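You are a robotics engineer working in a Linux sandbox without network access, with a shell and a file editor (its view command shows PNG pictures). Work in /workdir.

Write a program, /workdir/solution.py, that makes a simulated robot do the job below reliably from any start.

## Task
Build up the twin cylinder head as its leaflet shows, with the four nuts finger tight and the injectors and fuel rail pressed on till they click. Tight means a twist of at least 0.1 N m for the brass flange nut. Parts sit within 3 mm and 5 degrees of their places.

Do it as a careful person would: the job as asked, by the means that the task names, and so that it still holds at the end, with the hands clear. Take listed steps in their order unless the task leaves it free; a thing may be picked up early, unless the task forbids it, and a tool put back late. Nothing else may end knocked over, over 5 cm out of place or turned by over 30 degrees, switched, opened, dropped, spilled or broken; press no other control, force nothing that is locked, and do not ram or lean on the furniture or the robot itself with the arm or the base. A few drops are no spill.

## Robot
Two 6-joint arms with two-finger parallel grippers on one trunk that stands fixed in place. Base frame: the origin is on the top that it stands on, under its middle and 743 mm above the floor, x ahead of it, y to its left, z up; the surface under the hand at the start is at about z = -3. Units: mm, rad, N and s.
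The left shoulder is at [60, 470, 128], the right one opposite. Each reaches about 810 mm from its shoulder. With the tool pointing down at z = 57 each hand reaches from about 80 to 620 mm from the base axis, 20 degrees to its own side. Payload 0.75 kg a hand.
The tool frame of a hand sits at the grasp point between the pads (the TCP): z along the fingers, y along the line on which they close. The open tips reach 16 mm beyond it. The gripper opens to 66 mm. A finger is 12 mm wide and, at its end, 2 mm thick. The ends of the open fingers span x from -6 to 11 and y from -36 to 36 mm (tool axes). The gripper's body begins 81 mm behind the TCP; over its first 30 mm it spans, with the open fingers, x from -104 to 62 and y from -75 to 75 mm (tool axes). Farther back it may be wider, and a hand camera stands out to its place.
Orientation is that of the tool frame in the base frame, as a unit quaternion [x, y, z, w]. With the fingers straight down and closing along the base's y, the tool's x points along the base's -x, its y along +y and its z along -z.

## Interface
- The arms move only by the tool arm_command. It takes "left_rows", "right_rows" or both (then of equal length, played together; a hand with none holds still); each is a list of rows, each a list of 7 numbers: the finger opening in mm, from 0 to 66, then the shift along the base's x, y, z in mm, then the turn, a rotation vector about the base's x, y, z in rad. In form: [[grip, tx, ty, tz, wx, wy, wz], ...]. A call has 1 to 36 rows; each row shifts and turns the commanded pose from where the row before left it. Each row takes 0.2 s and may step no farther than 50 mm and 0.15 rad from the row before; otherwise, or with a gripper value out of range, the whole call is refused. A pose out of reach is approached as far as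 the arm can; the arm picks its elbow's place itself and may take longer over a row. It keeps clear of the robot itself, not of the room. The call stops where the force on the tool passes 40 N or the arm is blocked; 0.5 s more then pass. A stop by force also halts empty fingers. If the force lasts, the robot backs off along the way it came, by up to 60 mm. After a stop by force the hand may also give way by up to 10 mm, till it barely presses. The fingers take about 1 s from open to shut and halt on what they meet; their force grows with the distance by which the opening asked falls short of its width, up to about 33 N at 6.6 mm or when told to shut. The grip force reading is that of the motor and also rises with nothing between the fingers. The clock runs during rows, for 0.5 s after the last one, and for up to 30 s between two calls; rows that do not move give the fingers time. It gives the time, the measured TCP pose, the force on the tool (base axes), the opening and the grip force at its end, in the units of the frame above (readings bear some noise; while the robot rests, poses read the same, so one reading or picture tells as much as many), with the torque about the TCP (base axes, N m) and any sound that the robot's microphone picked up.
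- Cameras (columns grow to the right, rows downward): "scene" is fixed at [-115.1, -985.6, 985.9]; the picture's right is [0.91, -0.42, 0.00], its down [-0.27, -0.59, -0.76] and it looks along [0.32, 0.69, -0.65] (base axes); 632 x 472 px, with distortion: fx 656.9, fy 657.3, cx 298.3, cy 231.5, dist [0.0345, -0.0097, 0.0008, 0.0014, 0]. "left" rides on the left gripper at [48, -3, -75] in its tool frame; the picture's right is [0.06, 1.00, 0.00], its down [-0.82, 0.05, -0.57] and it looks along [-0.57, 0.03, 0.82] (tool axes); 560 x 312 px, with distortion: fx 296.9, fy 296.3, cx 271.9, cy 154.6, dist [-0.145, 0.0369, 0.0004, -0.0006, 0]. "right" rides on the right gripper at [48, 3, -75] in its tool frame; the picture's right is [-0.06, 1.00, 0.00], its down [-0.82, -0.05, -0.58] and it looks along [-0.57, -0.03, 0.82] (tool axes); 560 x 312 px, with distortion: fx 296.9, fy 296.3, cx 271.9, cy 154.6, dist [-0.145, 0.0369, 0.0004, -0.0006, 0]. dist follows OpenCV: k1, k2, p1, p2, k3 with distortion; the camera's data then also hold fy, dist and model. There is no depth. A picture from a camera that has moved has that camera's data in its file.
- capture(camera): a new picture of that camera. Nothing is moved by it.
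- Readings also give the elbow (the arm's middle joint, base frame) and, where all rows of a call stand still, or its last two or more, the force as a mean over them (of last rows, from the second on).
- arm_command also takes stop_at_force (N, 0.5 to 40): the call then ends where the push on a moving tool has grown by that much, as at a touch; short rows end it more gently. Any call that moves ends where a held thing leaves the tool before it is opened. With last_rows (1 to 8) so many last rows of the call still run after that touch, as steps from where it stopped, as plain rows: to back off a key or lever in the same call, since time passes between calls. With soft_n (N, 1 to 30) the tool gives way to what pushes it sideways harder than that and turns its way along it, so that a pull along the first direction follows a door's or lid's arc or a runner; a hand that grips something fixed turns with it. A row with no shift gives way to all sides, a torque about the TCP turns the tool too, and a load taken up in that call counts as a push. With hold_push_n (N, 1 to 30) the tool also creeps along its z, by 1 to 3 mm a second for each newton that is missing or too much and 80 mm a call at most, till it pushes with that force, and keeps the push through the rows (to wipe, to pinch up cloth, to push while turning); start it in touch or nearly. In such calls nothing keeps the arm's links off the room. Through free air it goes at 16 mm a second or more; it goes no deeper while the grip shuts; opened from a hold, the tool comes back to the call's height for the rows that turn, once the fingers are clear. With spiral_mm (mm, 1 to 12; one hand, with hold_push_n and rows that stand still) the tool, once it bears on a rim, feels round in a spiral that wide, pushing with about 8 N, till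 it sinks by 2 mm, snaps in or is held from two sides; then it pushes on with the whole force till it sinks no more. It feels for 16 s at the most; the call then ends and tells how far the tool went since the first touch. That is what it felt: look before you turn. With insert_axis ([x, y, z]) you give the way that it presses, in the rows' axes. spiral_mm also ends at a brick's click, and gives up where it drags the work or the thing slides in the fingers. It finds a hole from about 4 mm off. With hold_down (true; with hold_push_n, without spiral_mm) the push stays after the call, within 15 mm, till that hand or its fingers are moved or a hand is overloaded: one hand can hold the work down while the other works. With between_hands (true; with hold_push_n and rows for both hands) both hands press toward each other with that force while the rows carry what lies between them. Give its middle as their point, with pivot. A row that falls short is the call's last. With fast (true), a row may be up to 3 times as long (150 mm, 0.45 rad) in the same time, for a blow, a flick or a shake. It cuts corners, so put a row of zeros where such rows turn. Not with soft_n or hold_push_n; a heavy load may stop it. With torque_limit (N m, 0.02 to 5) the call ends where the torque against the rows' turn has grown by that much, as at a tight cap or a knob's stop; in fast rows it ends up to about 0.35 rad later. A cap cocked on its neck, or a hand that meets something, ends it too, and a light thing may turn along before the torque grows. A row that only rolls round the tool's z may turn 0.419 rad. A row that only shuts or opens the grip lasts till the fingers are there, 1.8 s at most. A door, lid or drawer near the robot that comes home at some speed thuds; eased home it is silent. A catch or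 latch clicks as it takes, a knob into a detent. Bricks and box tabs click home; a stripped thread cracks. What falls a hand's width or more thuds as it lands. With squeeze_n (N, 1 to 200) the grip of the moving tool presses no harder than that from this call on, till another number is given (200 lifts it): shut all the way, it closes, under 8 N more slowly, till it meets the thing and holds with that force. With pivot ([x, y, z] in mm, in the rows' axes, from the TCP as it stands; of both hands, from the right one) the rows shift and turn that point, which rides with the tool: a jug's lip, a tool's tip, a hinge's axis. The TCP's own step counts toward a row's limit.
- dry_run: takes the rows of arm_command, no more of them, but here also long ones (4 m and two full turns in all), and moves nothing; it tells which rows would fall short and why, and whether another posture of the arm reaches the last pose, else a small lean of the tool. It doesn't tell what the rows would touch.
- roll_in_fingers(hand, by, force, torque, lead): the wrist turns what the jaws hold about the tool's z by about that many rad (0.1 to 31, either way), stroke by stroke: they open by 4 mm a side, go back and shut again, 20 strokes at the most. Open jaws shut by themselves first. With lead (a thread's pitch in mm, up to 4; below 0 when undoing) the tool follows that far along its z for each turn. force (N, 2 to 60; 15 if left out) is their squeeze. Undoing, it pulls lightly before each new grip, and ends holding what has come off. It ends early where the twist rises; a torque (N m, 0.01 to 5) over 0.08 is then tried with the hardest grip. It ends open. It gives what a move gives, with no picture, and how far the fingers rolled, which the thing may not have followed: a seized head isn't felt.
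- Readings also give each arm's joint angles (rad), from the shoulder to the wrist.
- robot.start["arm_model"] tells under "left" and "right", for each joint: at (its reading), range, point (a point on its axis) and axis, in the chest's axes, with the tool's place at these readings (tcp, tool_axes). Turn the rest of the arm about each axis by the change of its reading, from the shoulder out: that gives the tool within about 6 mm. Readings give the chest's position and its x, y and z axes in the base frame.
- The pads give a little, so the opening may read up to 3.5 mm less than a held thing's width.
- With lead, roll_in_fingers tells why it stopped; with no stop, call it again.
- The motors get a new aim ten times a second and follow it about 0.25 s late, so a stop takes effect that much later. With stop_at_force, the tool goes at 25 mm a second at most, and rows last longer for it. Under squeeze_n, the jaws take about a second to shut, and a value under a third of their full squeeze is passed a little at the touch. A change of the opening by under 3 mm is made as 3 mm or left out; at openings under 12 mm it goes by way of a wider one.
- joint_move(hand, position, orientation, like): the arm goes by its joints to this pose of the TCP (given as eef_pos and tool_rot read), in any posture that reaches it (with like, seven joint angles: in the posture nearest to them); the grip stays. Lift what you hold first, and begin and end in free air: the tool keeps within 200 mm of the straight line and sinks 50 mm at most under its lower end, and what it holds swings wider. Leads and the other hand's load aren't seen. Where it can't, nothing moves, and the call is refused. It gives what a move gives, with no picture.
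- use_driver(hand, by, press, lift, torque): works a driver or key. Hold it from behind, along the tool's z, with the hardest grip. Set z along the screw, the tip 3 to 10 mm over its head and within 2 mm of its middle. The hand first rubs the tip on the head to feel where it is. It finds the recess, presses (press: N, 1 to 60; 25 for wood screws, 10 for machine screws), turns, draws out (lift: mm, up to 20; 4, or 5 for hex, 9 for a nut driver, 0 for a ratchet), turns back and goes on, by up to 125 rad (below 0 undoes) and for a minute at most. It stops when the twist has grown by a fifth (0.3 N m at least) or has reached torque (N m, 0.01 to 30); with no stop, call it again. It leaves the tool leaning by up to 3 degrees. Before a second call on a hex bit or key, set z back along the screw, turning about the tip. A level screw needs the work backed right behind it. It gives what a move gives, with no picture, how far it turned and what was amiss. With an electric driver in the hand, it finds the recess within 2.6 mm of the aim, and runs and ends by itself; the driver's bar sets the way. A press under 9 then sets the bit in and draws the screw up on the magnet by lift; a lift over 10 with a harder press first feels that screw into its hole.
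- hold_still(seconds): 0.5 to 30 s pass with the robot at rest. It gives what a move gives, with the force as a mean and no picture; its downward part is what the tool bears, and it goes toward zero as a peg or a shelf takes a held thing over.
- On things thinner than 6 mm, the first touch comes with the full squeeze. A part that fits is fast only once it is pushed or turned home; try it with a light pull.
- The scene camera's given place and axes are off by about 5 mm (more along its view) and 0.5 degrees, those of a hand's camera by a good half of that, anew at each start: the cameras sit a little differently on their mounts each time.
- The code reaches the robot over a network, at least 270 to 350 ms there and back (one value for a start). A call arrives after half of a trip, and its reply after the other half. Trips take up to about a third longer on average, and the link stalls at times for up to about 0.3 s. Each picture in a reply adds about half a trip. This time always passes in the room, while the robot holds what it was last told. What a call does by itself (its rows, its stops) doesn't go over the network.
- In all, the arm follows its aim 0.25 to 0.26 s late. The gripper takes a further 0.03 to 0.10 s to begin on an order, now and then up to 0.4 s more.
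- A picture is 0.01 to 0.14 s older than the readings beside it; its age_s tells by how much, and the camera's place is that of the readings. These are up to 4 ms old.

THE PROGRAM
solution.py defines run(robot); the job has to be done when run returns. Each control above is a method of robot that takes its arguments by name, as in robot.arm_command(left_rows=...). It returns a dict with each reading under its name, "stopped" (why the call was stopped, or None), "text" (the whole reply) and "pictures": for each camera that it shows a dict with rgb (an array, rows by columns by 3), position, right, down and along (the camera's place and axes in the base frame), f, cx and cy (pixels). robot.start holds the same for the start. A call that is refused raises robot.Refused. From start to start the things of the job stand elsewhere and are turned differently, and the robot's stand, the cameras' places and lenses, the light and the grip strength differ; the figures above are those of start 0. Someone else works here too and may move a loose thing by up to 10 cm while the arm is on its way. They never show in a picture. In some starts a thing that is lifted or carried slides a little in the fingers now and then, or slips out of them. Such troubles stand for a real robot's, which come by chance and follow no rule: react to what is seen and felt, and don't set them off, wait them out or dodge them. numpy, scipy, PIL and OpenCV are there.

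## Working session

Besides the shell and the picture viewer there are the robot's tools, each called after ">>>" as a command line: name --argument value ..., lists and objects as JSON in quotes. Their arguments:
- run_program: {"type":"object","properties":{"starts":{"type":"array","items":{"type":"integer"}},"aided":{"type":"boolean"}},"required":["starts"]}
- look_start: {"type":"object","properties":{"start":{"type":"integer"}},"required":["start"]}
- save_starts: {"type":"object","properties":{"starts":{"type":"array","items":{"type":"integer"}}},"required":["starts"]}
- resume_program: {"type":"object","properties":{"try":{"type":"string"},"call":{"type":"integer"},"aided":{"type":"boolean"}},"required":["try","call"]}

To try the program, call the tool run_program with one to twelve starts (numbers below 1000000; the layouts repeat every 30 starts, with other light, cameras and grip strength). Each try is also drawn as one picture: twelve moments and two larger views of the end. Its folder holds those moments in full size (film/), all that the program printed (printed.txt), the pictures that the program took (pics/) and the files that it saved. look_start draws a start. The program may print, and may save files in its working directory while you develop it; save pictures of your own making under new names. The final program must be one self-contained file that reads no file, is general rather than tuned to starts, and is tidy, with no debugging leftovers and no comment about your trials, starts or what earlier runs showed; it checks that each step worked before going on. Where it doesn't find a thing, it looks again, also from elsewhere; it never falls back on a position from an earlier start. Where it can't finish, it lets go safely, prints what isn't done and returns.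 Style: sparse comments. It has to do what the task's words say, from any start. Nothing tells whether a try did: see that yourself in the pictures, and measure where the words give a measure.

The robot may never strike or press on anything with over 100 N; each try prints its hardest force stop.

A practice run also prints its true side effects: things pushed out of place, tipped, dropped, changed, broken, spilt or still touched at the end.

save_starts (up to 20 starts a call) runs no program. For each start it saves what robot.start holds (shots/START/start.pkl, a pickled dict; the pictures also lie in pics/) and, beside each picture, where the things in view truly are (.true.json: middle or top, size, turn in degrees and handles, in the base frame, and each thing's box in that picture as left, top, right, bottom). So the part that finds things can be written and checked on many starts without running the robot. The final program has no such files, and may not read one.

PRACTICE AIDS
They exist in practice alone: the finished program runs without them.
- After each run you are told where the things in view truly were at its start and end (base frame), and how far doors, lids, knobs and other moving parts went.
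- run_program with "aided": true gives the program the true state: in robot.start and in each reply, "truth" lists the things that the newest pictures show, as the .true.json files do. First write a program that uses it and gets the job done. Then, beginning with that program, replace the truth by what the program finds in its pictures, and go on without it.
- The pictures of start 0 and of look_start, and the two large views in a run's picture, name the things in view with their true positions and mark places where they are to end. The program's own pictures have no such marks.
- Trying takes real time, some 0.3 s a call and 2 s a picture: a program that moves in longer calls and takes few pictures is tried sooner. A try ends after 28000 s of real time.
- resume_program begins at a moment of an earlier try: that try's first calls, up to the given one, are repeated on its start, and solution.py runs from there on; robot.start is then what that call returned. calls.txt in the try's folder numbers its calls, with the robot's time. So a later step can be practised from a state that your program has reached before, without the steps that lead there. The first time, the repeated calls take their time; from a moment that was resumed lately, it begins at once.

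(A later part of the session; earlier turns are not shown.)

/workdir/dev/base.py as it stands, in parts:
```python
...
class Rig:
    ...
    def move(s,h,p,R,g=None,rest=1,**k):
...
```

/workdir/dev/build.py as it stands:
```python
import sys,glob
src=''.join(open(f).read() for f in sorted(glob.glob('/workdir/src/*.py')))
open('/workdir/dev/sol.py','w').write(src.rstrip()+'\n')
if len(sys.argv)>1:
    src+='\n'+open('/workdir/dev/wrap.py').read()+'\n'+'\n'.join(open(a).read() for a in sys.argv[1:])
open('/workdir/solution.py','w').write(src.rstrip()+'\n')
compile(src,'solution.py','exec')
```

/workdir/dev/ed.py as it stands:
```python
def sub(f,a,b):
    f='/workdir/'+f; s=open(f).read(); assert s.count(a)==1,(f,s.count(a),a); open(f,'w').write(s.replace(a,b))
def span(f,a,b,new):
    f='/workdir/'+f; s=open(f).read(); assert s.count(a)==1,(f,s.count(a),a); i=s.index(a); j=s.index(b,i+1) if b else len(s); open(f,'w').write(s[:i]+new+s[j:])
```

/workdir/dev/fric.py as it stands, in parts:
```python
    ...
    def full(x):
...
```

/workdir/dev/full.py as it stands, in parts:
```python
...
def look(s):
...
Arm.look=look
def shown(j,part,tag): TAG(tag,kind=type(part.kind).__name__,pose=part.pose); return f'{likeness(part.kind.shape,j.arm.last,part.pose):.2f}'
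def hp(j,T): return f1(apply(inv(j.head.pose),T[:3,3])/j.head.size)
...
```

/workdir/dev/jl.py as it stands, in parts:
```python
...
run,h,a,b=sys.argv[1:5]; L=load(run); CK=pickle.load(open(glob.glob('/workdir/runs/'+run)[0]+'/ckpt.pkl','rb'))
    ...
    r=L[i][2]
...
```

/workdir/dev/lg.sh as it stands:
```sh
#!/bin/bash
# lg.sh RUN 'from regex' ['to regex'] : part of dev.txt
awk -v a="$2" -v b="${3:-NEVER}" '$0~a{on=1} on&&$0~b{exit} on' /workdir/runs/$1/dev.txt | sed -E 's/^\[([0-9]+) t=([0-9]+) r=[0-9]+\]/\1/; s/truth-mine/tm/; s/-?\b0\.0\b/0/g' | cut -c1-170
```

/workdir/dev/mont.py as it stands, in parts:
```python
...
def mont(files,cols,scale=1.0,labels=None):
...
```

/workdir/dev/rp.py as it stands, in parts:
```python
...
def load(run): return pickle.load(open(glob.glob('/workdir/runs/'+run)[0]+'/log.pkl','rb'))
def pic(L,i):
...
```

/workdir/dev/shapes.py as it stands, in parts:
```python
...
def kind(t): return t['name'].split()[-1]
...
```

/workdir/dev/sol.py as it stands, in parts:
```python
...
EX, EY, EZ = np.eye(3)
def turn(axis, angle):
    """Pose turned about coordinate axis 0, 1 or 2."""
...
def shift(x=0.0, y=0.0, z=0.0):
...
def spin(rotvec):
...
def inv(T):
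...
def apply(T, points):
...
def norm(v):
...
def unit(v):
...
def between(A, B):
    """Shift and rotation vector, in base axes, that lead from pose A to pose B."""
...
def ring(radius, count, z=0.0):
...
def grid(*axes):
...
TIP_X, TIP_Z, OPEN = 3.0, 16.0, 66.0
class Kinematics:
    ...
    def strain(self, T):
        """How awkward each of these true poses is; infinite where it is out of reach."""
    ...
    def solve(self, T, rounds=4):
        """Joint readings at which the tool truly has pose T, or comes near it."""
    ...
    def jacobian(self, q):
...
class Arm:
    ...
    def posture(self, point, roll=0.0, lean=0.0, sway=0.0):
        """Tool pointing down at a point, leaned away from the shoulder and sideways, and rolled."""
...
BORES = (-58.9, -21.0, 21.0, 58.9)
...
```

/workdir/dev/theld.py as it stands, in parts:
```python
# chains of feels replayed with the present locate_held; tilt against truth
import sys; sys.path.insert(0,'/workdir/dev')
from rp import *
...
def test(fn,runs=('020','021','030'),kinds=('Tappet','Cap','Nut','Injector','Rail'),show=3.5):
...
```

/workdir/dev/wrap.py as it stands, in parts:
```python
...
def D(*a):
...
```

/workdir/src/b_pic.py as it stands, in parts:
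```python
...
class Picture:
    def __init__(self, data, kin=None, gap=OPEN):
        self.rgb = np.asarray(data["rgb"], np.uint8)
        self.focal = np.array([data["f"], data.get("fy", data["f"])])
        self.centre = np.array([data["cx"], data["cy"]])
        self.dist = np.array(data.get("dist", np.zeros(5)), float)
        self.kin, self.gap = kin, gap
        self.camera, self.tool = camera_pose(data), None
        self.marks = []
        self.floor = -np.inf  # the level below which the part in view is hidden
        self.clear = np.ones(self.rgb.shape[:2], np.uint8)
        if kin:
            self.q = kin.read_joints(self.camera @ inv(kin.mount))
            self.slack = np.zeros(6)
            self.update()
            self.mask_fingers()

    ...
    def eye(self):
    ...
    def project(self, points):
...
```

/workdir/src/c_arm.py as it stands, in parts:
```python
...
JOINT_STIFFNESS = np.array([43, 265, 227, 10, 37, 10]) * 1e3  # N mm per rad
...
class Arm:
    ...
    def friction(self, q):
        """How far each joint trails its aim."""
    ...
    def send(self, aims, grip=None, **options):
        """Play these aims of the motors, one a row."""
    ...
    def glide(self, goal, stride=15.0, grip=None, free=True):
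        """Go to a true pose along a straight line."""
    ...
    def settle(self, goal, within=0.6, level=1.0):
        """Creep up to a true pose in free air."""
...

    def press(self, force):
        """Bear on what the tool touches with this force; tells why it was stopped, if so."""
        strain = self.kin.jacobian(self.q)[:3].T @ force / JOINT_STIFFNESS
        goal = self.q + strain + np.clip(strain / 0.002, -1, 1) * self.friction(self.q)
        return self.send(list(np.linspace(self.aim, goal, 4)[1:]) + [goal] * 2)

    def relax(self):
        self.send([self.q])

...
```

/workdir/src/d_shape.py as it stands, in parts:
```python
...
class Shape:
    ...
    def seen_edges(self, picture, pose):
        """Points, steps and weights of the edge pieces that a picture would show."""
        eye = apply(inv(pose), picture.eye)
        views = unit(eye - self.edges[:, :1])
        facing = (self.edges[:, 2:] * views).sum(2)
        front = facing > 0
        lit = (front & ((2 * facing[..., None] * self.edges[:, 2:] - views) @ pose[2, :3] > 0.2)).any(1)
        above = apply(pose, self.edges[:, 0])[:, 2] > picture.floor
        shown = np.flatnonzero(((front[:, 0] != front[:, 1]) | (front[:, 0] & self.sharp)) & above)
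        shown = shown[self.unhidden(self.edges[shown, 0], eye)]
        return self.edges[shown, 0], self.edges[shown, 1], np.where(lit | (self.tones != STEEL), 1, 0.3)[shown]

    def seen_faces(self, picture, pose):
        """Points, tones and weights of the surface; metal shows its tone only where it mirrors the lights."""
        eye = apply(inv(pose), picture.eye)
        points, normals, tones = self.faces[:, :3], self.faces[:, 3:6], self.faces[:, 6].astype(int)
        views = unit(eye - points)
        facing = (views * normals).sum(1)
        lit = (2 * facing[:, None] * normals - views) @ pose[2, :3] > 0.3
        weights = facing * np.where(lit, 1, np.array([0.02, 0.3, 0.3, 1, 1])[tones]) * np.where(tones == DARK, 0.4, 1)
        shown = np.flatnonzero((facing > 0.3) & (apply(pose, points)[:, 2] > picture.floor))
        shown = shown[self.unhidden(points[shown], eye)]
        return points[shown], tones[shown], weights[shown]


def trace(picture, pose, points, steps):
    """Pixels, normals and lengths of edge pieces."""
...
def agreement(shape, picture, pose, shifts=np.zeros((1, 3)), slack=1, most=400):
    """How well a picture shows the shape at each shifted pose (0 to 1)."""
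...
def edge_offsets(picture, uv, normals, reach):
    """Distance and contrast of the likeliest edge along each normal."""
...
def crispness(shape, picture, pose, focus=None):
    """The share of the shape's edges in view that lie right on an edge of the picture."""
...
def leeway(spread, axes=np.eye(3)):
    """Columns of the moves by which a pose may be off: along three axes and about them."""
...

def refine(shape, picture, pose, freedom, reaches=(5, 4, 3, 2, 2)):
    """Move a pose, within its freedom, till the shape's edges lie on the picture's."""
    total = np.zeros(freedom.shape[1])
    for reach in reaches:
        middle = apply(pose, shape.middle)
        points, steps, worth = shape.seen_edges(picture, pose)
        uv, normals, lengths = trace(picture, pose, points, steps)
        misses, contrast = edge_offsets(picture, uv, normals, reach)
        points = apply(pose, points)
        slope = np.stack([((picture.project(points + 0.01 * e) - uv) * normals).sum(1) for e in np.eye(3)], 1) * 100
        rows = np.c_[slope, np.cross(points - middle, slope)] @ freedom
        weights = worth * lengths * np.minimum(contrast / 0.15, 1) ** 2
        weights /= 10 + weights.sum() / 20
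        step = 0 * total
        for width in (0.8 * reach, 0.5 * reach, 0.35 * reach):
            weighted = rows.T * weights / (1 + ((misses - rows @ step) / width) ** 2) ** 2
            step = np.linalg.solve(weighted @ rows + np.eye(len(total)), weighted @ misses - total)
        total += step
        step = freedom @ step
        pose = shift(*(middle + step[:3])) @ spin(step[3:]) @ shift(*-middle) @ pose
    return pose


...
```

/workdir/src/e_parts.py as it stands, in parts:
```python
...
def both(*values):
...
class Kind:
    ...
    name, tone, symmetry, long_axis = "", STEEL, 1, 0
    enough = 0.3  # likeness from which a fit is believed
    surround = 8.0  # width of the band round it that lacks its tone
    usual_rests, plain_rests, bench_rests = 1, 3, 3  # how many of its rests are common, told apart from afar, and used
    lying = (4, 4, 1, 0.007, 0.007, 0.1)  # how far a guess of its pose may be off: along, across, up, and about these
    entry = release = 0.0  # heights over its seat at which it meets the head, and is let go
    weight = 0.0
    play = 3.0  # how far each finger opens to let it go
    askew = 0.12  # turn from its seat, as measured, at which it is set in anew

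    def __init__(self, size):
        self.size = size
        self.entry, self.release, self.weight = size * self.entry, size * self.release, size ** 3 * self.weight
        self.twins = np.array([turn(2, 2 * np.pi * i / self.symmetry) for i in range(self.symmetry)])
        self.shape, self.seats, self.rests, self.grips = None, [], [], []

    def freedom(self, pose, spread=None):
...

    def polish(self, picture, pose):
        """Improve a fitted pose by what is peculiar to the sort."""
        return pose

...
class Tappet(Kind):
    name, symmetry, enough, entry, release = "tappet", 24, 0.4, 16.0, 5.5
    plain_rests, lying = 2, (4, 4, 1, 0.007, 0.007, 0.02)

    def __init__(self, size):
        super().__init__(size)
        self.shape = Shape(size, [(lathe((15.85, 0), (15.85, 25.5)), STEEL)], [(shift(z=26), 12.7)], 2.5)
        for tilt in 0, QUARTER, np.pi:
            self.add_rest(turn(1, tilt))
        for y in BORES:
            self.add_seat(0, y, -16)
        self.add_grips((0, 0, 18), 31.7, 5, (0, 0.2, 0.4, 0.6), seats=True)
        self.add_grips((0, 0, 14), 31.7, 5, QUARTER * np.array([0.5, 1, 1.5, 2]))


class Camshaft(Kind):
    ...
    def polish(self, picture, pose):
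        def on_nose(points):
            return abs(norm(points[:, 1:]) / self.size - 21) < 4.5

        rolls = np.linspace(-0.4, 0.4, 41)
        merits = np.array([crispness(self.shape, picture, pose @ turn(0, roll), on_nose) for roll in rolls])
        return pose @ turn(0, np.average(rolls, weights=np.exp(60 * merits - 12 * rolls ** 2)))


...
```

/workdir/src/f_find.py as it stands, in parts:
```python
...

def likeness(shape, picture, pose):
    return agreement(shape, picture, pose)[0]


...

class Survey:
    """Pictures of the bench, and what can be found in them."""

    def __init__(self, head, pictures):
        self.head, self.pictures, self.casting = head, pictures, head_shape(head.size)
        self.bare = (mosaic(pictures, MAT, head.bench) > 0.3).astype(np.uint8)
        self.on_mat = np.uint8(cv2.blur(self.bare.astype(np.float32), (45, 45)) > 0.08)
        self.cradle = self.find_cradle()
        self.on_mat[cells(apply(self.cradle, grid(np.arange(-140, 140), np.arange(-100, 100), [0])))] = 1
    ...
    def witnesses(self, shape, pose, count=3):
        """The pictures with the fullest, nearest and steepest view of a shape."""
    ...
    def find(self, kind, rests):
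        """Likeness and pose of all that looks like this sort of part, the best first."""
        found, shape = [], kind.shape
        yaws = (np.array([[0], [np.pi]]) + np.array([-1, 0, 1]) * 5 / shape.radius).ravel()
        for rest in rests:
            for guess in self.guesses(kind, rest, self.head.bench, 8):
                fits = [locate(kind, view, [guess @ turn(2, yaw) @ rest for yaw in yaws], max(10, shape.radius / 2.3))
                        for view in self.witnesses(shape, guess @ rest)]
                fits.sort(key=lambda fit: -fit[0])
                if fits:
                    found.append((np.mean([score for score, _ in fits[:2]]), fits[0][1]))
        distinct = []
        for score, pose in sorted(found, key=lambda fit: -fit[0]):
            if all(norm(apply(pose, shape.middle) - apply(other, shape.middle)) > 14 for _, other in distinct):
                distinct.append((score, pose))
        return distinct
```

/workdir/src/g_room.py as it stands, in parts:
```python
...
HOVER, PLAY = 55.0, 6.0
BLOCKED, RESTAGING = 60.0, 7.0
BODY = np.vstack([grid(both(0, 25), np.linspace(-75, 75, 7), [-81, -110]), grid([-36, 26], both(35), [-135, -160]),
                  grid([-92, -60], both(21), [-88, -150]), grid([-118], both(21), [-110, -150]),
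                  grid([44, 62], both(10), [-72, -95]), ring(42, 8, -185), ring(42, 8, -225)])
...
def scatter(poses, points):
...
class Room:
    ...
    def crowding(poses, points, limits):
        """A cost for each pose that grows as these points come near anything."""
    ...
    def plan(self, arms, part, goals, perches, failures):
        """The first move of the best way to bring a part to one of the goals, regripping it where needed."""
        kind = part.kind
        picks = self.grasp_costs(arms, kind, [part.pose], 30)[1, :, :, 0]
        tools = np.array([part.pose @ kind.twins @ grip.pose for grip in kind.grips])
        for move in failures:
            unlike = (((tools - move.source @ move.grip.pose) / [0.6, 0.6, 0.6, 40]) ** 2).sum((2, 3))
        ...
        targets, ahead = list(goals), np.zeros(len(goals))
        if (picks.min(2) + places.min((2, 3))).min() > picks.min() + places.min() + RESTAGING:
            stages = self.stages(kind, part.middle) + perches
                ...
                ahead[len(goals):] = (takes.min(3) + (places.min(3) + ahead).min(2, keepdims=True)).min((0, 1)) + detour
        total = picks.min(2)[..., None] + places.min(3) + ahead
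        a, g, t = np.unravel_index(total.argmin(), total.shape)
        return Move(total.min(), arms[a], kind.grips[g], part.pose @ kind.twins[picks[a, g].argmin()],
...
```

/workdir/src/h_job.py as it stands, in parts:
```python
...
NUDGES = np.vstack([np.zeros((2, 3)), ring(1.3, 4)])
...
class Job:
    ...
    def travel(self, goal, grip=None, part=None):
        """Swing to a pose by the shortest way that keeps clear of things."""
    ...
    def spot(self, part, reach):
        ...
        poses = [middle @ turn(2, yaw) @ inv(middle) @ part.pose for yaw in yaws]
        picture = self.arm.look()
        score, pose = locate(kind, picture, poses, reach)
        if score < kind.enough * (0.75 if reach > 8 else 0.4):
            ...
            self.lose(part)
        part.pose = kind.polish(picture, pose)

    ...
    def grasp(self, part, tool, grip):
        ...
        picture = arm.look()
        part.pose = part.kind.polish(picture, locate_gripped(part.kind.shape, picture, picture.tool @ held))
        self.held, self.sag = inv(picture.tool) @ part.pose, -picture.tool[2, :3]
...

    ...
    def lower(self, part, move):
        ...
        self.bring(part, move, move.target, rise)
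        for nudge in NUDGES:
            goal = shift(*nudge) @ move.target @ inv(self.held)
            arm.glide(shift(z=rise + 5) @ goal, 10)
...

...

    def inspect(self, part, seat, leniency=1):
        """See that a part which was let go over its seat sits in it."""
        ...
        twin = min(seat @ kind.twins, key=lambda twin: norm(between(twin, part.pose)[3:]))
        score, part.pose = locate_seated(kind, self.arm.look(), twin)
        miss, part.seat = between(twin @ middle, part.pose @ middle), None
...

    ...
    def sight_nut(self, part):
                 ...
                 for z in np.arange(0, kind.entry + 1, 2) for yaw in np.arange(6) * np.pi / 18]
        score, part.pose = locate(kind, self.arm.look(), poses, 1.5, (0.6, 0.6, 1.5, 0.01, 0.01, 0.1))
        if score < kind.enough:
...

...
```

```bash
cd /workdir && cat > /tmp/e.py <<'E'
import sys; sys.path.insert(0,'/workdir/dev')
from ed import *
sub('src/b_pic.py','''        self.floor = -np.inf  # the level below which the part in view is hidden
''','')
sub('src/d_shape.py','''        above = apply(pose, self.edges[:, 0])[:, 2] > picture.floor
        shown = np.flatnonzero(((front[:, 0] != front[:, 1]) | (front[:, 0] & self.sharp)) & above)
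''','''        shown = np.flatnonzero((front[:, 0] != front[:, 1]) | (front[:, 0] & self.sharp))
''')
sub('src/d_shape.py','''        shown = np.flatnonzero((facing > 0.3) & (apply(pose, points)[:, 2] > picture.floor))
''','''        shown = np.flatnonzero(facing > 0.3)
''')
span('src/d_shape.py','def refine(shape',None,'''def edge_equations(shape, picture, pose, reach):
    """For each edge piece: how it moves with the pose, how far it misses its edge in the picture, and its weight."""
    points, steps, worth = shape.seen_edges(picture, pose)
    uv, normals, lengths = trace(picture, pose, points, steps)
    misses, contrast = edge_offsets(picture, uv, normals, reach)
    points = apply(pose, points)
    slope = np.stack([((picture.project(points + 0.01 * e) - uv) * normals).sum(1) for e in np.eye(3)], 1) * 100
    weights = worth * lengths * np.minimum(contrast / 0.15, 1) ** 2
    return np.c_[slope, np.cross(points - apply(pose, shape.middle), slope), misses, weights / (10 + weights.sum() / 20)]


def refine(shape, pictures, pose, freedom, reaches=(5, 4, 3, 2, 2)):
    """Move a pose, within its freedom, till the shape's edges lie on those of the pictures."""
    total = np.zeros(freedom.shape[1])
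    for reach in reaches:
        equations = np.vstack([edge_equations(shape, picture, pose, reach) for picture in pictures])
        rows, misses, weights = equations[:, :6] @ freedom, equations[:, 6], equations[:, 7]
        step = 0 * total
        for width in (0.8 * reach, 0.5 * reach, 0.35 * reach):
            weighted = rows.T * weights / (1 + ((misses - rows @ step) / width) ** 2) ** 2
            step = np.linalg.solve(weighted @ rows + np.eye(len(total)), weighted @ misses - total)
        total += step
        step, middle = freedom @ step, apply(pose, shape.middle)
        pose = shift(*(middle + step[:3])) @ spin(step[3:]) @ shift(*-middle) @ pose
    return pose


def search(shape, pictures, poses, reach, ways, keep=2):
    """The likeliest of these poses, each shifted along one or two ways by up to reach."""
    scale = pictures[0].focal[0] / norm(apply(poses[0], shape.middle) - pictures[0].eye)
    slack = int(np.clip(max(shape.radius / 25, reach / 12) * scale + 0.5, 1, 3))
    pace = 1.2 * slack / scale
    shifts = grid(*[pace * np.arange(-int(reach / pace), int(reach / pace) + 1)] * len(ways)) @ ways
    shifts = shifts[norm(shifts) <= reach]
    scores = np.sum([[agreement(shape, picture, pose, shifts, slack, 120) for pose in poses] for picture in pictures], 0)
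    scores *= 1 - 0.05 * (norm(shifts) / reach) ** 2
    return [shift(*shifts[scores[i].argmax()]) @ poses[i] for i in np.argsort(-scores.max(1))[:keep]]


''')
sub('src/e_parts.py','''    def polish(self, picture, pose):
        """''','''    def polish(self, pictures, pose):
        """''')
sub('src/e_parts.py','def polish(self, picture, pose):','def polish(self, pictures, pose):')
sub('src/e_parts.py','''        merits = np.array([crispness(self.shape, picture, pose @ turn(0, roll), on_nose) for roll in rolls])
''','''        merits = sum(np.array([crispness(self.shape, picture, pose @ turn(0, roll), on_nose) for roll in rolls])
                     for picture in pictures)
''')
span('src/f_find.py','def likeness(','class Survey','''def likeness(shape, pictures, pose):
    return np.mean([agreement(shape, picture, pose) for picture in pictures])


def locate(kind, pictures, poses, reach, spread=None, keep=2):
    """Likeness and pose of the best fit near any of these poses."""
    fits = []
    for pose in search(kind.shape, pictures, poses, reach, [EX, EY], keep):
        for _ in range(2):
            pose = refine(kind.shape, pictures, pose, kind.freedom(pose, spread))
        fits.append((likeness(kind.shape, pictures, pose), pose))
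    return max(fits, key=lambda fit: fit[0])


def locate_seated(kind, pictures, seat):
    """The same for a part on its seat, unless it is plainly better seen over it, square or cocked."""
    middle, tilt = shift(*kind.shape.middle), 4 / kind.shape.radius
    cocked = [np.eye(4)] + [middle @ spin(way) @ inv(middle) for way in ring(tilt, 6 if tilt > 0.15 else 4)]
    spread = (0.6, 0.6, 2, max(kind.lying[3], 0.03), 0.03, 0.05)
    yaws = np.arange(36 if isinstance(kind, Injector) else 1) * np.pi / 18
    low = locate(kind, pictures, [shift(z=z) @ seat @ turn(2, yaw) for z in (0, 2) for yaw in yaws], 1.5, spread)
    raised = [shift(z=z) @ seat @ T for z in np.arange(4, kind.entry + 3, 2) for T in cocked]
    high = locate(kind, pictures, raised, 2.5, spread, 4)
    score, pose = high if high[0] > 1.15 * low[0] else low
    return score, kind.polish(pictures, pose)


def locate_gripped(shape, picture, pose):
    """The pose of a part on which the fingers have just closed."""
    axes = picture.tool[:3, :3]
    along = unit(np.cross(axes[:, 1], EZ))
    freedom = np.c_[leeway((.25, .5, .25, .03, .005, .02), axes), np.r_[1.5 * along, 0, 0, 0]]
    fits = [refine(shape, [picture], shift(*distance * along) @ pose, freedom) for distance in (0, -1.5, 1.5)]
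    return fits[np.argmax([crispness(shape, picture, fit) for fit in fits] * np.array([1.1, 1, 1]))]


def locate_held(shape, picture, pose, sag):
    """The same pose again, unless the part has plainly slid (down, or along sag in tool axes) or even pivoted."""
    axes, tip = picture.tool[:3, :3], picture.tool @ shift(TIP_X, 0, TIP_Z - 4)
    tight = leeway((.25, .25, .25, .005, .005, .005), axes)
    ways = np.array([sag, -axes[2]]) * [1, 0, 1] @ axes.T
    sliding = np.c_[tight, 2 * np.c_[ways, 0 * ways].T]
    pivoting = np.c_[sliding, 0.03 * np.r_[np.cross(axes[:, 1], apply(pose, shape.middle) - tip[:3, 3]), axes[:, 1]]]
    angles = both(*np.arange(0, 0.25 + shape.radius / 800, 2.3 / max(shape.radius, 30)))
    pivoted = [tip @ turn(1, angle) @ inv(tip) @ pose for angle in angles]
    fits = [(crispness(shape, picture, refine(shape, [picture], pose, tight, (2, 2))), pose)]
    for poses, freedom, doubt in ([pose], sliding, 0.12), (pivoted, pivoting, 0.17):
        for start in search(shape, [picture], poses, 10, ways, 3) + [pose]:
            fit = refine(shape, [picture], start, freedom)
            angle = norm(between(pose, fit)[3:])
            fits.append((crispness(shape, picture, fit) - doubt - 20 * angle / max(shape.radius, 50), fit))
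    return max(fits, key=lambda fit: fit[0])[1]


''')
sub('src/f_find.py','''                fits = [locate(kind, view, [guess @ turn(2, yaw) @ rest for yaw in yaws], max(10, shape.radius / 2.3))
                        for view in self.witnesses(shape, guess @ rest)]
''','''                poses, reach = [guess @ turn(2, yaw) @ rest for yaw in yaws], max(10, shape.radius / 2.3)
                fits = [locate(kind, [view], poses, reach) for view in self.witnesses(shape, guess @ rest)]
''')
f='src/h_job.py'
sub(f,'''        picture = self.arm.look()
        score, pose = locate(kind, picture, poses, reach)''','''        pictures = [self.arm.look()]
        score, pose = locate(kind, pictures, poses, reach)''')
sub(f,'kind.polish(picture, pose)','kind.polish(pictures, pose)')
sub(f,'part.kind.polish(picture, locate','part.kind.polish([picture], locate')
sub(f,'locate(kind, self.arm.look(), poses','locate(kind, [self.arm.look()], poses')
sub(f,'''    def inspect(self, part, seat, leniency=1):''','''    def look_round(self, part):
        """Pictures of a part from where the hand is, and from well aside of that."""
        arm, first = self.arm, self.arm.look()
        top = np.r_[part.middle[:2], apply(part.pose, part.kind.shape.corners)[:, 2].max()]
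        views = np.array([arm.posture(top, roll, lean) @ shift(z=-HOVER)
                          for roll in both(0, 0.9, 1.8, 2.7) for lean in (0, 0.25, 0.5)])
        sights = unit(scatter(views, arm.kin.mount[None, :3, 3])[:, 0] - top)
        costs = 10 * sights @ unit(first.eye - top) + self.room.crowding(views, BODY, self.room.body_limits)
        self.travel(views[np.argmin(costs + arm.kin.strain(views))])
        return [first, arm.look()]

    def inspect(self, part, seat, leniency=1):''')
sub(f,'locate_seated(kind, self.arm.look(), twin)','locate_seated(kind, self.look_round(part), twin)')
sub(f,'''        for nudge in NUDGES:
            goal = shift(*nudge) @ move.target''','''        for nudge in [NUDGES[0], *np.roll(NUDGES[1:], -len(self.failures), 0)][:part.kind.tries]:
            goal = shift(*nudge) @ move.target''')
sub('src/e_parts.py','''    askew = 0.12 ''','''    tries = 4  # at setting it in, before it is put down and gripped anew
    askew = 0.12 ''')
sub('src/e_parts.py','''    plain_rests, lying = 2, (4''','''    plain_rests, tries, lying = 2, 2, (4''')
sub('src/g_room.py','''        if (picks.min(2) + places.min((2, 3))).min() > picks.min() + places.min() + RESTAGING:''','''        # A tappet that has cocked in its bore is first stood on the bench, which squares it.
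        cocked = isinstance(kind, Tappet) and part.pose[2, 3] > self.bench + 40
        if cocked or (picks.min(2) + places.min((2, 3))).min() > picks.min() + places.min() + RESTAGING:''')
sub('src/g_room.py','''        total = picks.min(2)[..., None] + places.min(3) + ahead
''','''        ahead[:len(goals)] += BLOCKED * cocked
        total = picks.min(2)[..., None] + places.min(3) + ahead
''')
sub('dev/full.py','likeness(part.kind.shape,j.arm.last,','likeness(part.kind.shape,[j.arm.last],')
E
python3 /tmp/e.py; python3 dev/build.py dev/full.py; grep -n "lru_cache" -A1 src/b_pic.py; cd dev; python3 theld.py; python3 -c "
from theld import *
test(locate_held,('025','026','028','029'),('Camshaft',),5)"
```

```text
61:    @functools.lru_cache(4)
62-    def smooth(self):
--
66:    @functools.lru_cache(2)
67-    def grey(self):
--
71:    @functools.lru_cache(64)
72-    def tones(self):
--
149:@functools.lru_cache(6)
150-def evidence(picture, slack):
20_start12 fue 959:96(90) 964:1(7) 971:2(7) 973:2(8)
30_start125 tap 179:0(0) 183:4(2)* 191:0(7) 200:0(10)
{('cap', 1): '15/0 0.5', ('cap', 2): '22/0 0.6', ('fuel rail', 1): '16/0 0.7', ('fuel rail', 2): '25/1 0.7', ('injector', 1): '29/2 0.6', ('injector', 2): '44/0 0.8', ('nut', 1): '30/1 0.4', ('nut', 2): '2/0 0.4', ('tappet', 1): '43/2 0.5', ('tappet', 2): '64/1 0.8'}
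25_start43 cam 110:8(14) 114:3(8)* 120:0(6)
26_start52 cam 113:8(9) 117:4(20)
26_start53 cam 91:9(7) 95:14(16)* 105:0(7)*
28_start31 cam 95:0(23) 97:1(22) 99:0(23) 109:0(23)
28_start73 cam 111:10(10) 113:10(10) 116:0(7)* 122:0(7)
28_start82 cam 95:9(13) 97:10(16) 100:3(24)* 109:0(24)
29_start65 cam 119:3(171) 121:3(171) 124:0(173) 132:0(173)
29_start65 cam 153:3(173) 155:3(174) 157:0(177) 167:0(177)
{('camshaft', 1): '35/11 2.8', ('camshaft', 2): '47/7 3.7'}
```

```bash
cd /workdir && python3 - <<'E'
import sys; sys.path.insert(0,'/workdir/dev')
from ed import *
sub('src/f_find.py','sliding = np.c_[tight, 2 * np.c_[ways, 0 * ways].T]','sliding = np.c_[tight * [3, 1, 3, 1, 1, 1], 2 * np.c_[ways, 0 * ways].T]')
E
python3 dev/build.py dev/full.py; cd dev; python3 theld.py; cd ..; dev/lg.sh 030_start121 'install tappet .0.0 58.9' 'install cap' | cut -c1-150
```

```text
20_start12 fue 959:96(90) 964:1(7) 971:2(7) 973:2(8)
30_start125 tap 179:0(0) 183:1(2)* 191:5(7) 200:5(10)
{('cap', 1): '15/2 0.5', ('cap', 2): '22/1 0.6', ('fuel rail', 1): '16/1 0.7', ('fuel rail', 2): '25/0 0.7', ('injector', 1): '29/3 0.6', ('injector', 2): '44/0 0.8', ('nut', 1): '30/1 0.4', ('nut', 2): '2/0 0.4', ('tappet', 1): '43/3 0.5', ('tappet', 2): '64/5 0.6'}
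152 == install tappet [0 58.9 -16.0]
152 plan left cost 1 grip 0 from [418.6 480.4 2.5] SEAT
154  spot 0.59 [-0.7 -0.8 -0.5] z -0.6 tm [-3.9 4.3 1.0] tilt 0 yaw -172.0
156  spot 0.59 [-0.5 -0.5 -0.7] z -1.3 tm [-3.4 4.8 1.7] tilt 0 yaw -172.0
160  grasp 0.56 gap -1.1 [-0.8 0.2 1.1][0.2 0 0] at [33.7 469.0 -81.9] tm [-2.4 4.4 1.8] tilt 0 yaw -173.0
164  feel 0.51 gap -1.1 [-0.8 0.2 1.1][0.2 0 0] at [1.3 58.5 28.5] tm [-1.9 0.7 1.7] tilt 0 yaw 57.0
172  sink False [0.1 59.1 -3.8] [-3.7, 4.4, 14.1]
174  feel 0.55 gap -1.1 [-0.8 0.2 1.1][0.2 0 0] at [0 59.6 6.5] tm [-1.7 0.5 2.2] tilt 0 yaw 57.0
179  sink False [0 59.1 -3.5] [-3.6, 5.6, 11.4]
181  feel 0.54 gap -1.1 [-0.8 0.2 1.1][0.2 0 0] at [0.7 58.6 5.3] tm [-1.3 0.7 2.3] tilt 0 yaw 57.0
186  sink False [1.5 58.3 -3.0] [-2.3, 1.7, 17.0]
188  feel 0.53 gap -1.1 [-0.8 0.2 1.1][0.2 0 0] at [2.1 59.2 5.3] tm [-1.7 1.3 2.4] tilt 0 yaw 57.0
195  feel 0.58 gap -1.1 [-0.8 0.2 1.1][0.2 0 0] at [-1.0 60.9 -10.3] tm [-0.9 0.2 1.9] tilt 0 yaw 57.0
195  sink True [-1.1 61.0 -11.2] 
199  misfit 0.91 [-0.1 0.7 -0.7] [-0.2 0.2 0.1] tm [-1.7 1.5 2.0] tilt 0 yaw 56.0
199 DONE tappet
199 == install camshaft [0 0 28.7]
199 plan left cost 0 grip 10 from [391.3 266.9 27.6] SEAT
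201  spot 0.51 [0.1 -0.2 0.6] z 7.7 tm [4.6 2.4 -0.2] tilt 0 yaw 173.0
203  spot 0.57 [-0.2 0.3 0] z 8.0 tm [4.8 2.1 -0.2] tilt 0 yaw 173.0
207  grasp 0.47 gap 0.1 [0.9 0.3 0.1][0.2 -0.1 0.1] at [23.1 240.4 -40.2] tm [4.4 2.3 -0.3] tilt 0 yaw 173.0
209  feel 0.48 gap 0.1 [0.9 0.3 0.1][0.2 -0.1 0.1] at [22.5 240.8 -7.0] tm [4.9 1.8 -0.2] tilt 0 yaw 173.0
211  feel 0.49 gap 0.1 [0.9 0.3 0.1][0.2 -0.1 0.1] at [0.7 -1.4 74.7] tm [-0.6 9.2 -0.5] tilt 1 yaw -97.0
220  feel 0.42 gap 0.1 [0.9 0.3 0.1][0.2 -0.1 0.1] at [0.5 -0.8 30.1] tm [-0.5 9.6 -0.8] tilt 1 yaw -97.0
220  sink True [0.5 -0.9 29.9] 
221   press [0 0 -8.0] [4.3 39.8 55.9] gap 48.3
222   press [0 0 -8.0] [3.7 38.9 55.6] gap 48.3
223   press [0 0 -8.0] [3.7 38.9 55.6] gap 48.3
228  misfit 0.51 [0.2 -0.4 -1.3] [-0.2 -2.6 0] tm [-1.3 9.1 -0.3] tilt 2 yaw -97.0
228 DONE camshaft
```

```bash
cd /workdir && cat > /tmp/t.py <<'E'
import sys; sys.path.insert(0,'/workdir/dev')
from rp import *
L=load('030_start121'); st=[e[3]['state'] for e in L if e and e[3].get('tag')=='explored'][0]; H=shift(*st[:3])@turn(2,st[3]); k=st[4]
ims=[]
for i in (164,174,195,199):
    p=pic(L,i); im=cv2.resize(np.ascontiguousarray(p.rgb[...,::-1]),None,fx=2,fy=2,interpolation=cv2.INTER_CUBIC)
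    for y in BORES:
        for u in (p.project(apply(H,(ring(19,40)+[0,y,0])*k))+.5)*2-.5: cv2.circle(im,tuple(np.clip(u,-999,9999).round().astype(int).tolist()),1,(0,255,0),-1)
    for u in (p.project(apply(p.pose,p.kind.shape.seen_edges(p,p.pose)[0]))+.5)*2-.5: cv2.circle(im,tuple(u.round().astype(int).tolist()),1,(255,255,0),-1)
    ims.append(im[:520,270:850])
cv2.imwrite('/workdir/v/a.jpg',mont(ims,2,1,list('abcd')))
E
python3 /tmp/t.py; python3 dev/jl.py 030_start121 left 165 195 tappet | cut -c1-170
```

```text
165 t313.8 n5 g0/28.5 d[0 0 -21] p[341 110 100] q[913 400 1445 -9 1316 2330] lag[-3 -17 -10 2 4 -1] F[1 0 1]  tr[337 103 86] 0 58
166 t314.9 n1 g0/28.5 d[0 0 15] p[339 109 99] q[918 400 1450 -14 1311 2334] lag[-1 19 -9 0 3 3] F[4 -5 0]  tr[336 103 84] 0 57
167 t316.0 n1 g0/28.5 d[0 1 0] p[338 110 98] q[918 398 1457 -12 1306 2330] lag[2 17 -6 -2 -2 2] F[3 -6 0]  tr[336 103 83] 0 57
168 t317.0 n1 g0/28.5 d[2 -2 5] p[338 110 98] q[918 398 1456 -12 1311 2332] lag[2 17 8 -2 -3 4] F[0 -1 -2]  tr[335 104 84] 1 57
169 t318.0 n1 g0/28.5 d[1 0 0] p[339 110 98] q[916 398 1454 -12 1311 2332] lag[1 17 7 -2 -3 2] F[-1 1 -3]  tr[336 104 84] 0 57
170 t320.1 n6 g0/28.5 d[-2 3 -30] p[340 110 91] q[916 407 1464 -12 1290 2332] lag[1 -19 -16 -2 11 4] F[0 0 9]  tr[337 103 78] 0 57
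171 t321.9 n5 g0/28.5 d[0 0 -4] p[339 110 91] q[916 403 1471 -12 1283 2330] lag[1 -27 -16 -2 15 2] F[-2 4 16]  tr[337 104 77] 0 57
172 t323.9 n5 g0/28.5 d[0 0 0] p[339 110 91] q[916 403 1473 -12 1283 2330] lag[1 -28 -14 -2 16 2] F[-4 4 14]  tr[337 104 76] 0 57
173 t325.6 n4 g0/28.5 d[2 -3 36] p[339 111 100] q[915 393 1456 -12 1312 2330] lag[0 14 13 -2 -7 2] F[0 2 -3]  tr[336 104 86] 0 57
175 t327.6 n3 g0/28.5 d[-1 0 -17] p[338 111 101] q[916 393 1454 -12 1316 2330] lag[-1 -20 8 -2 -2 2] F[-4 4 0]  tr[336 105 86] 0 57
176 t328.7 n1 g0/28.5 d[1 -2 -2] p[339 110 99] q[916 398 1452 -12 1311 2330] lag[-1 -18 6 -2 3 2] F[-3 4 0]  tr[337 103 85] 0 57
177 t330.7 n6 g0/28.5 d[-2 3 -14] p[339 110 91] q[916 405 1470 -12 1286 2330] lag[-1 -21 -10 -2 7 2] F[-1 0 12]  tr[337 104 77] 0 57
178 t332.6 n5 g0/28.5 d[0 0 -5] p[339 111 91] q[916 401 1475 -12 1281 2330] lag[-1 -30 -13 -2 16 2] F[-2 4 16]  tr[337 104 77] 0 57
179 t334.4 n5 g0/28.5 d[0 0 0] p[339 111 91] q[916 401 1475 -12 1281 2330] lag[-1 -30 -12 -2 14 2] F[-4 6 11]  tr[337 104 77] 0 57
180 t336.1 n4 g0/28.5 d[2 -3 36] p[340 110 100] q[916 401 1445 -12 1319 2332] lag[-1 22 2 -2 0 4] F[0 1 -4]  tr[337 103 85] 0 57
182 t338.1 n3 g0/28.5 d[1 3 -3] p[340 109 100] q[916 398 1447 -12 1311 2330] lag[2 19 -7 -2 1 3] F[4 -5 0]  tr[338 102 87] 0 57
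183 t339.2 n1 g0/28.5 d[-1 2 -19] p[340 111 99] q[915 400 1450 -14 1314 2328] lag[2 -18 -7 -4 -2 2] F[0 0 0]  tr[337 104 84] 0 57
184 t341.3 n6 g0/28.5 d[1 -1 -10] p[340 110 92] q[915 412 1454 -12 1302 2325] lag[3 -17 -22 -2 22 -1] F[-2 1 11]  tr[338 103 78] 0 57
185 t343.2 n5 g0/28.5 d[0 0 -3] p[340 110 92] q[915 407 1463 -12 1292 2325] lag[3 -25 -18 -2 21 -3] F[0 2 15]  tr[338 103 78] 0 57
186 t345.1 n5 g0/28.5 d[0 0 0] p[340 110 91] q[915 407 1464 -12 1288 2325] lag[3 -26 -18 -2 18 -3] F[-2 2 17]  tr[338 103 78] 0 57
187 t346.8 n4 g0/28.5 d[2 -2 36] p[341 110 98] q[913 407 1440 -12 1323 2327] lag[1 26 1 -2 2 -2] F[0 1 -3]  tr[338 104 85] 0 57
189 t348.8 n3 g0/28.5 d[-4 3 -5] p[340 111 99] q[913 401 1449 -12 1319 2327] lag[-2 21 -11 -2 6 -2] F[5 -6 0]  tr[337 105 85] 0 57
190 t349.8 n1 g0/28.5 d[0 0 -1] p[340 111 99] q[913 396 1457 -12 1306 2327] lag[-2 18 -8 -2 2 -2] F[4 -5 1]  tr[338 105 84] 0 57
191 t350.9 n1 g0/28.5 d[-1 1 0] p[340 112 98] q[913 394 1461 -12 1306 2327] lag[-2 16 -6 -2 -4 -2] F[3 -5 -1]  tr[337 105 84] 0 57
192 t351.9 n1 g0/28.5 d[2 -3 -11] p[339 111 98] q[915 394 1461 -12 1306 2328] lag[-1 -18 8 -2 -4 -1] F[-2 3 0]  tr[336 105 83] 0 57
193 t354.0 n6 g0/28.5 d[-2 2 -14] p[338 112 89] q[915 401 1482 -12 1278 2330] lag[-1 -22 -3 -2 1 1] F[1 0 2]  tr[336 105 75] 0 57
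194 t355.7 n4 g0/28.5 d[0 1 -5] p[338 112 84] q[915 405 1494 -12 1262 2330] lag[-1 -20 -5 -2 3 1] F[2 -2 2]  tr[336 105 70] 0 57
```

View /workdir/v/a.jpg

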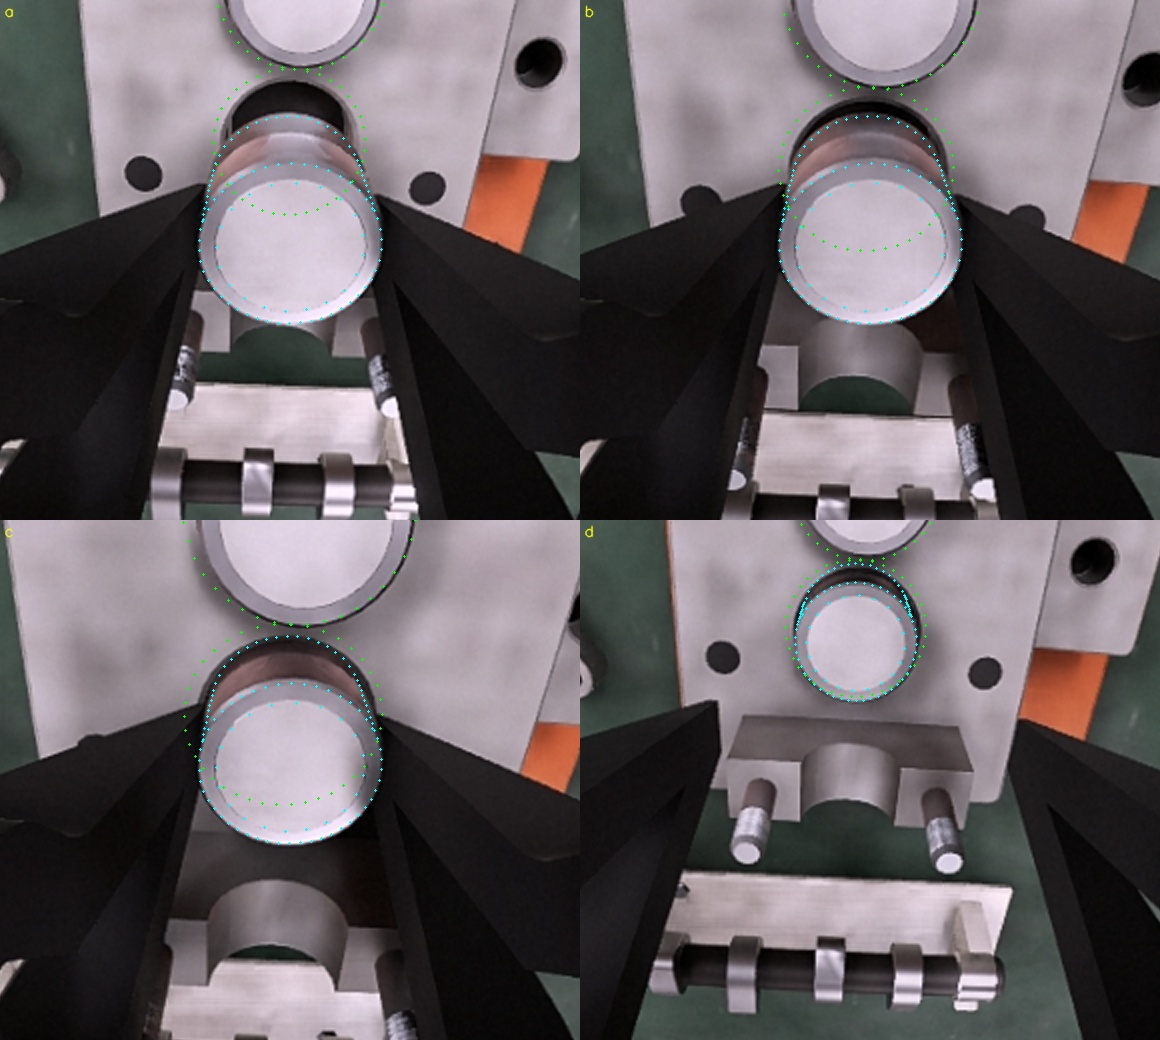

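```bash
cd /workdir && cat dev/e7.py | head -20; python3 - <<'E'
import sys; sys.path.insert(0,'/workdir/dev')
from ed import *
span('src/c_arm.py','    def press(self','    def relax','''    def aim_for(self, force):
        strain = self.kin.jacobian(self.q)[:3].T @ force / JOINT_STIFFNESS
        return self.q + strain + np.clip(strain / 0.002, -1, 1) * self.friction(self.q)

    def press(self, force):
        """Bear on what the tool touches with this force; tells why it was stopped, if so."""
        goal = self.aim_for(force)
        return self.send(list(np.linspace(self.aim, goal, 4)[1:]) + [goal] * 2)

    def stir(self, down, aside):
        """Bear down lightly while pushing to all sides in turn."""
        pushes = np.vstack([ring(share * aside, 10, -down) for share in (0.4, 0.7, 1)] + [-down * EZ] * 2)
        self.send([self.aim_for(force) for force in pushes])

''')
E
cat > dev/e8.py <<'E'
def experiment(j):
    arm=j.arm; part=min([p for p in j.parts if p.kind.name=='tappet'],key=lambda p:norm(p.middle-arm.pose[:3,3]))
    seat=j.head.pose@part.kind.seats[3]; target=shift(z=part.kind.release)@seat
    target=min(target@part.kind.twins,key=lambda T:norm(between(T,arm.pose@j.held)[3:])); rise=part.kind.entry-part.kind.release
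    def at(): 
        t=min(RB[0].truth,key=lambda t:norm(t['centre']-arm.pose[:3,3])); return hp(j,arm.pose@j.held)+f" t{t['tilt']}"
    n=0
    for down,aside in (4,2),(4,3.5),(7,4):
        for off in (0,-.3,0),(1.2,0,0),(-1.6,1,0),(0,2.6,0),(0,-2,0):
            goal=shift(*(j.head.pose[:3,:3]@off))@target@inv(j.held)
            arm.glide(shift(z=rise+5)@goal,6,free=False); arm.settle(shift(z=rise+4)@goal,.5,2)
            arm.glide(shift(z=rise-4)@goal,3,free=False); o=[at()]
            arm.press(-down*EZ); o.append(at())
            if (inv(j.head.pose)@arm.pose@j.held)[2,3]>-4.3:
                arm.stir(down,aside); o.append(at()); arm.press(-down*EZ); o.append(at())
            D(down,aside,off[:2],*o)
E
python3 dev/build.py dev/full.py dev/e8.py
```

```text
def tcam(): return [(t['centre'],t['tilt'],t['yaw']) for t in RB[0].truth or [] if 'camsh' in t['name']]
def experiment(j):
    kind=j.kinds[1]; part=next(p for p in j.parts if p.kind is kind); arm=j.arms[0]; j.use(arm)
    n=len(kind.grips); kind.add_grips((-40,0,0),20.9,5,[0],seats=True)
    for gs in (4,5),(24,25),(n,n+1),(42,43):
        g=min((kind.grips[i] for i in gs),key=lambda g:arm.kin.strain(part.pose@g.pose)+.1*abs(arm.kin.solve(part.pose@g.pose)[5]))
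        try:
            for _ in range(3):
                m=Move(0,arm,g,part.pose,part.pose,False)
                if j.pick(part,m): break
            D('GRIP',gs,arm.gap,tcam())
            yaw=np.arctan2(part.pose[1,0],part.pose[0,0]); lev=shift(*m.source[:3,3]+[-10,15,70])@turn(2,yaw)
            arm.glide(lev@inv(j.held),8); D('level',tcam())
            for _ in range(2): arm.note(j.robot.hold_still(seconds=8)); D('held',tcam())
            for _ in range(2):
                arm.glide(shift(0,40,40)@lev@inv(j.held),15); arm.glide(lev@inv(j.held),15); D('moved',tcam())
            j.feel(part)
            j.put_down(part,m.source)
        except Setback as e:
            D('failed',e); j.let_go(8)
```

>>> resume_program --try "030_start121" --call 169 --aided true

```text
start 121: the program ran to its end; ended at 480 s after 91 calls; force stops 0; side effects: ch tappet2 is still touched; picture: runs/031_start121/film.png
truly, at the start (base frame, mm): shimmed tappet middle [527.0, 321.0, 3.0], turned -158.0 degrees; shimmed tappet middle [200.0, 104.0, 3.0], turned -23.0 degrees; shimmed tappet middle [414.0, 484.0, 3.0], turned -172.0 degrees; shimmed tappet middle [473.0, 175.0, 3.0], turned -23.0 degrees; camshaft middle [396.0, 269.0, 28.0], turned 173.0 degrees; cam bearing cap middle [455.0, 112.0, 0.0], turned -152.0 degrees; cam bearing cap middle [262.0, -254.0, 0.0], turned -16.0 degrees; brass flange nut middle [313.0, -209.0, -3.0], turned 27.0 degrees; brass flange nut middle [359.0, -230.0, -3.0], turned -28.0 degrees; brass flange nut middle [246.0, -184.0, -3.0], turned -65.0 degrees; brass flange nut middle [109.0, 42.0, -3.0], turned 35.0 degrees; port injector middle [359.0, -167.0, 0.0], turned -104.0 degrees; port injector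 middle [484.0, -10.0, 0.0], turned 106.0 degrees; fuel rail middle [265.0, -348.0, 1.0], turned -12.0 degrees; cylinder head leaflet middle [647.0, 12.0, 133.0], turned -97.0 degrees
truly, at the end (base frame, mm): shimmed tappet middle [323.0, -4.0, 64.0], turned 59.0 degrees; shimmed tappet middle [336.0, 105.0, 69.0], turned 49.0 degrees; shimmed tappet middle [327.0, 31.0, 64.0], turned -16.0 degrees; camshaft middle [396.0, 269.0, 28.0], turned 173.0 degrees; cam bearing cap middle [455.0, 112.0, 0.0], turned -152.0 degrees; cam bearing cap middle [262.0, -254.0, 0.0], turned -16.0 degrees; brass flange nut middle [313.0, -209.0, -3.0], turned 27.0 degrees; brass flange nut middle [359.0, -230.0, -3.0], turned -28.0 degrees; brass flange nut middle [246.0, -184.0, -3.0], turned -65.0 degrees; brass flange nut middle [109.0, 42.0, -3.0], turned 35.0 degrees; port injector middle [359.0, -167.0, 0.0], turned -104.0 degrees; port injector middle [484.0, -10.0, 0.0], turned 106.0 degrees; fuel rail middle [265.0, -348.0, 1.0], turned -12.0 degrees; cylinder head leaflet middle [647.0, 12.0, 133.0], turned -97.0 degrees; long lead boot middle [323.0, 534.0, 1.0], turned -7.0 degrees; long lead boot middle [365.0, 537.0, 1.0], turned -7.0 degrees
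```

```bash
cd /workdir && cut -c1-190 runs/031*/dev.txt | sed -E 's/^\[([0-9]+) t=([0-9]+) r=[0-9]+\]/\1/' | tail -22
```

```text
208   press [-0.0 -0.0 -4.0] [0.3 61.3 24.6] gap 28.1
208 4 3.5 (0, -0.3) [0.8 57.4 -2.0] t0 [0.8 57.4 -2.0] t0 [0.9 57.9 -5.1] t1 [-0.0 58.9 -6.3] t1
211   press [-0.0 -0.0 -4.0] [1.3 61.0 25.3] gap 28.1
211 4 3.5 (1.2, 0) [1.9 57.9 -4.0] t1 [1.0 58.8 -5.6] t1
217   press [-0.0 -0.0 -4.0] [-2.4 62.1 25.8] gap 28.1
217 4 3.5 (-1.6, 1) [-2.8 58.9 -3.6] t1 [-2.7 59.6 -5.1] t1
220   press [-0.0 -0.0 -4.0] [-1.0 63.4 25.5] gap 28.1
220 4 3.5 (0, 2.6) [0.4 61.2 -1.7] t1 [-1.6 60.9 -5.4] t1
228   press [-0.0 -0.0 -4.0] [0.1 60.3 25.7] gap 28.1
228 4 3.5 (0, -2) [0.5 57.1 -4.0] t1 [-0.1 58.1 -5.2] t1
234   press [-0.0 -0.0 -7.0] [0.2 62.2 20.2] gap 28.1
234 7 4 (0, -0.3) [0.3 59.9 -4.9] t1 [-0.3 59.9 -10.8] t1
240   press [-0.0 -0.0 -7.0] [-0.3 62.1 22.7] gap 28.1
240 7 4 (1.2, 0) [1.5 59.0 -2.7] t0 [-0.7 59.9 -8.3] t1
245   press [-0.0 -0.0 -7.0] [-0.1 61.9 21.4] gap 28.1
245 7 4 (-1.6, 1) [-0.6 59.7 -4.5] t0 [-0.3 59.4 -9.5] t0
251   press [-0.0 -0.0 -7.0] [0.4 63.4 24.5] gap 28.1
251 7 4 (0, 2.6) [1.5 61.2 -2.4] t0 [-0.0 61.0 -6.4] t1
258   press [-0.0 -0.0 -7.0] [-2.1 59.1 26.8] gap 28.1
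260   press [-0.0 -0.0 -7.0] [-0.7 61.6 17.4] gap 28.1
260 7 4 (0, -2) [-1.8 56.1 -2.6] t1 [-2.5 56.8 -4.1] t1 [-0.6 60.1 -12.6] t1 [-1.3 59.7 -13.6] t1
260 end cpu 2.79
```

```bash
cd /workdir && cut -c1-190 runs/031*/dev.txt | sed -E 's/^\[([0-9]+) t=([0-9]+) r=[0-9]+\]/\1/' | grep -v press | head -7; cat runs/030*/dev.txt | grep "sink\|install" | awk '/install/{k=$6} /sink/{c[k" "$5]++} END{for(i in c)print i,c[i]}'
```

```text
169 RESUMED /workdir/runs/030_start121/ckpt.pkl 169 0.0
175 4 2 (0, -0.3) [-0.5 59.7 -3.9] t0 [-0.8 61.3 -7.5] t1
180 4 2 (1.2, 0) [0.2 58.7 -3.3] t0 [-0.9 59.8 -7.6] t1
185 4 2 (-1.6, 1) [-1.5 59.7 -3.1] t0 [-0.7 60.5 -5.3] t0
194 4 2 (0, 2.6) [1.2 60.7 -2.8] t0 [1.1 60.8 -3.5] t0 [0.0 60.5 -9.5] t0 [-0.5 61.0 -12.2] t1
199 4 2 (0, -2) [0.7 56.3 -2.4] t0 [0.7 56.3 -2.4] t0 [-0.3 61.1 -8.6] t2 [-0.5 61.3 -11.0] t2
208 4 3.5 (0, -0.3) [0.8 57.4 -2.0] t0 [0.8 57.4 -2.0] t0 [0.9 57.9 -5.1] t1 [-0.0 58.9 -6.3] t1
cap True 2
camshaft True 1
tappet False 19
injector True 4
fuel True 1
tappet True 9
```

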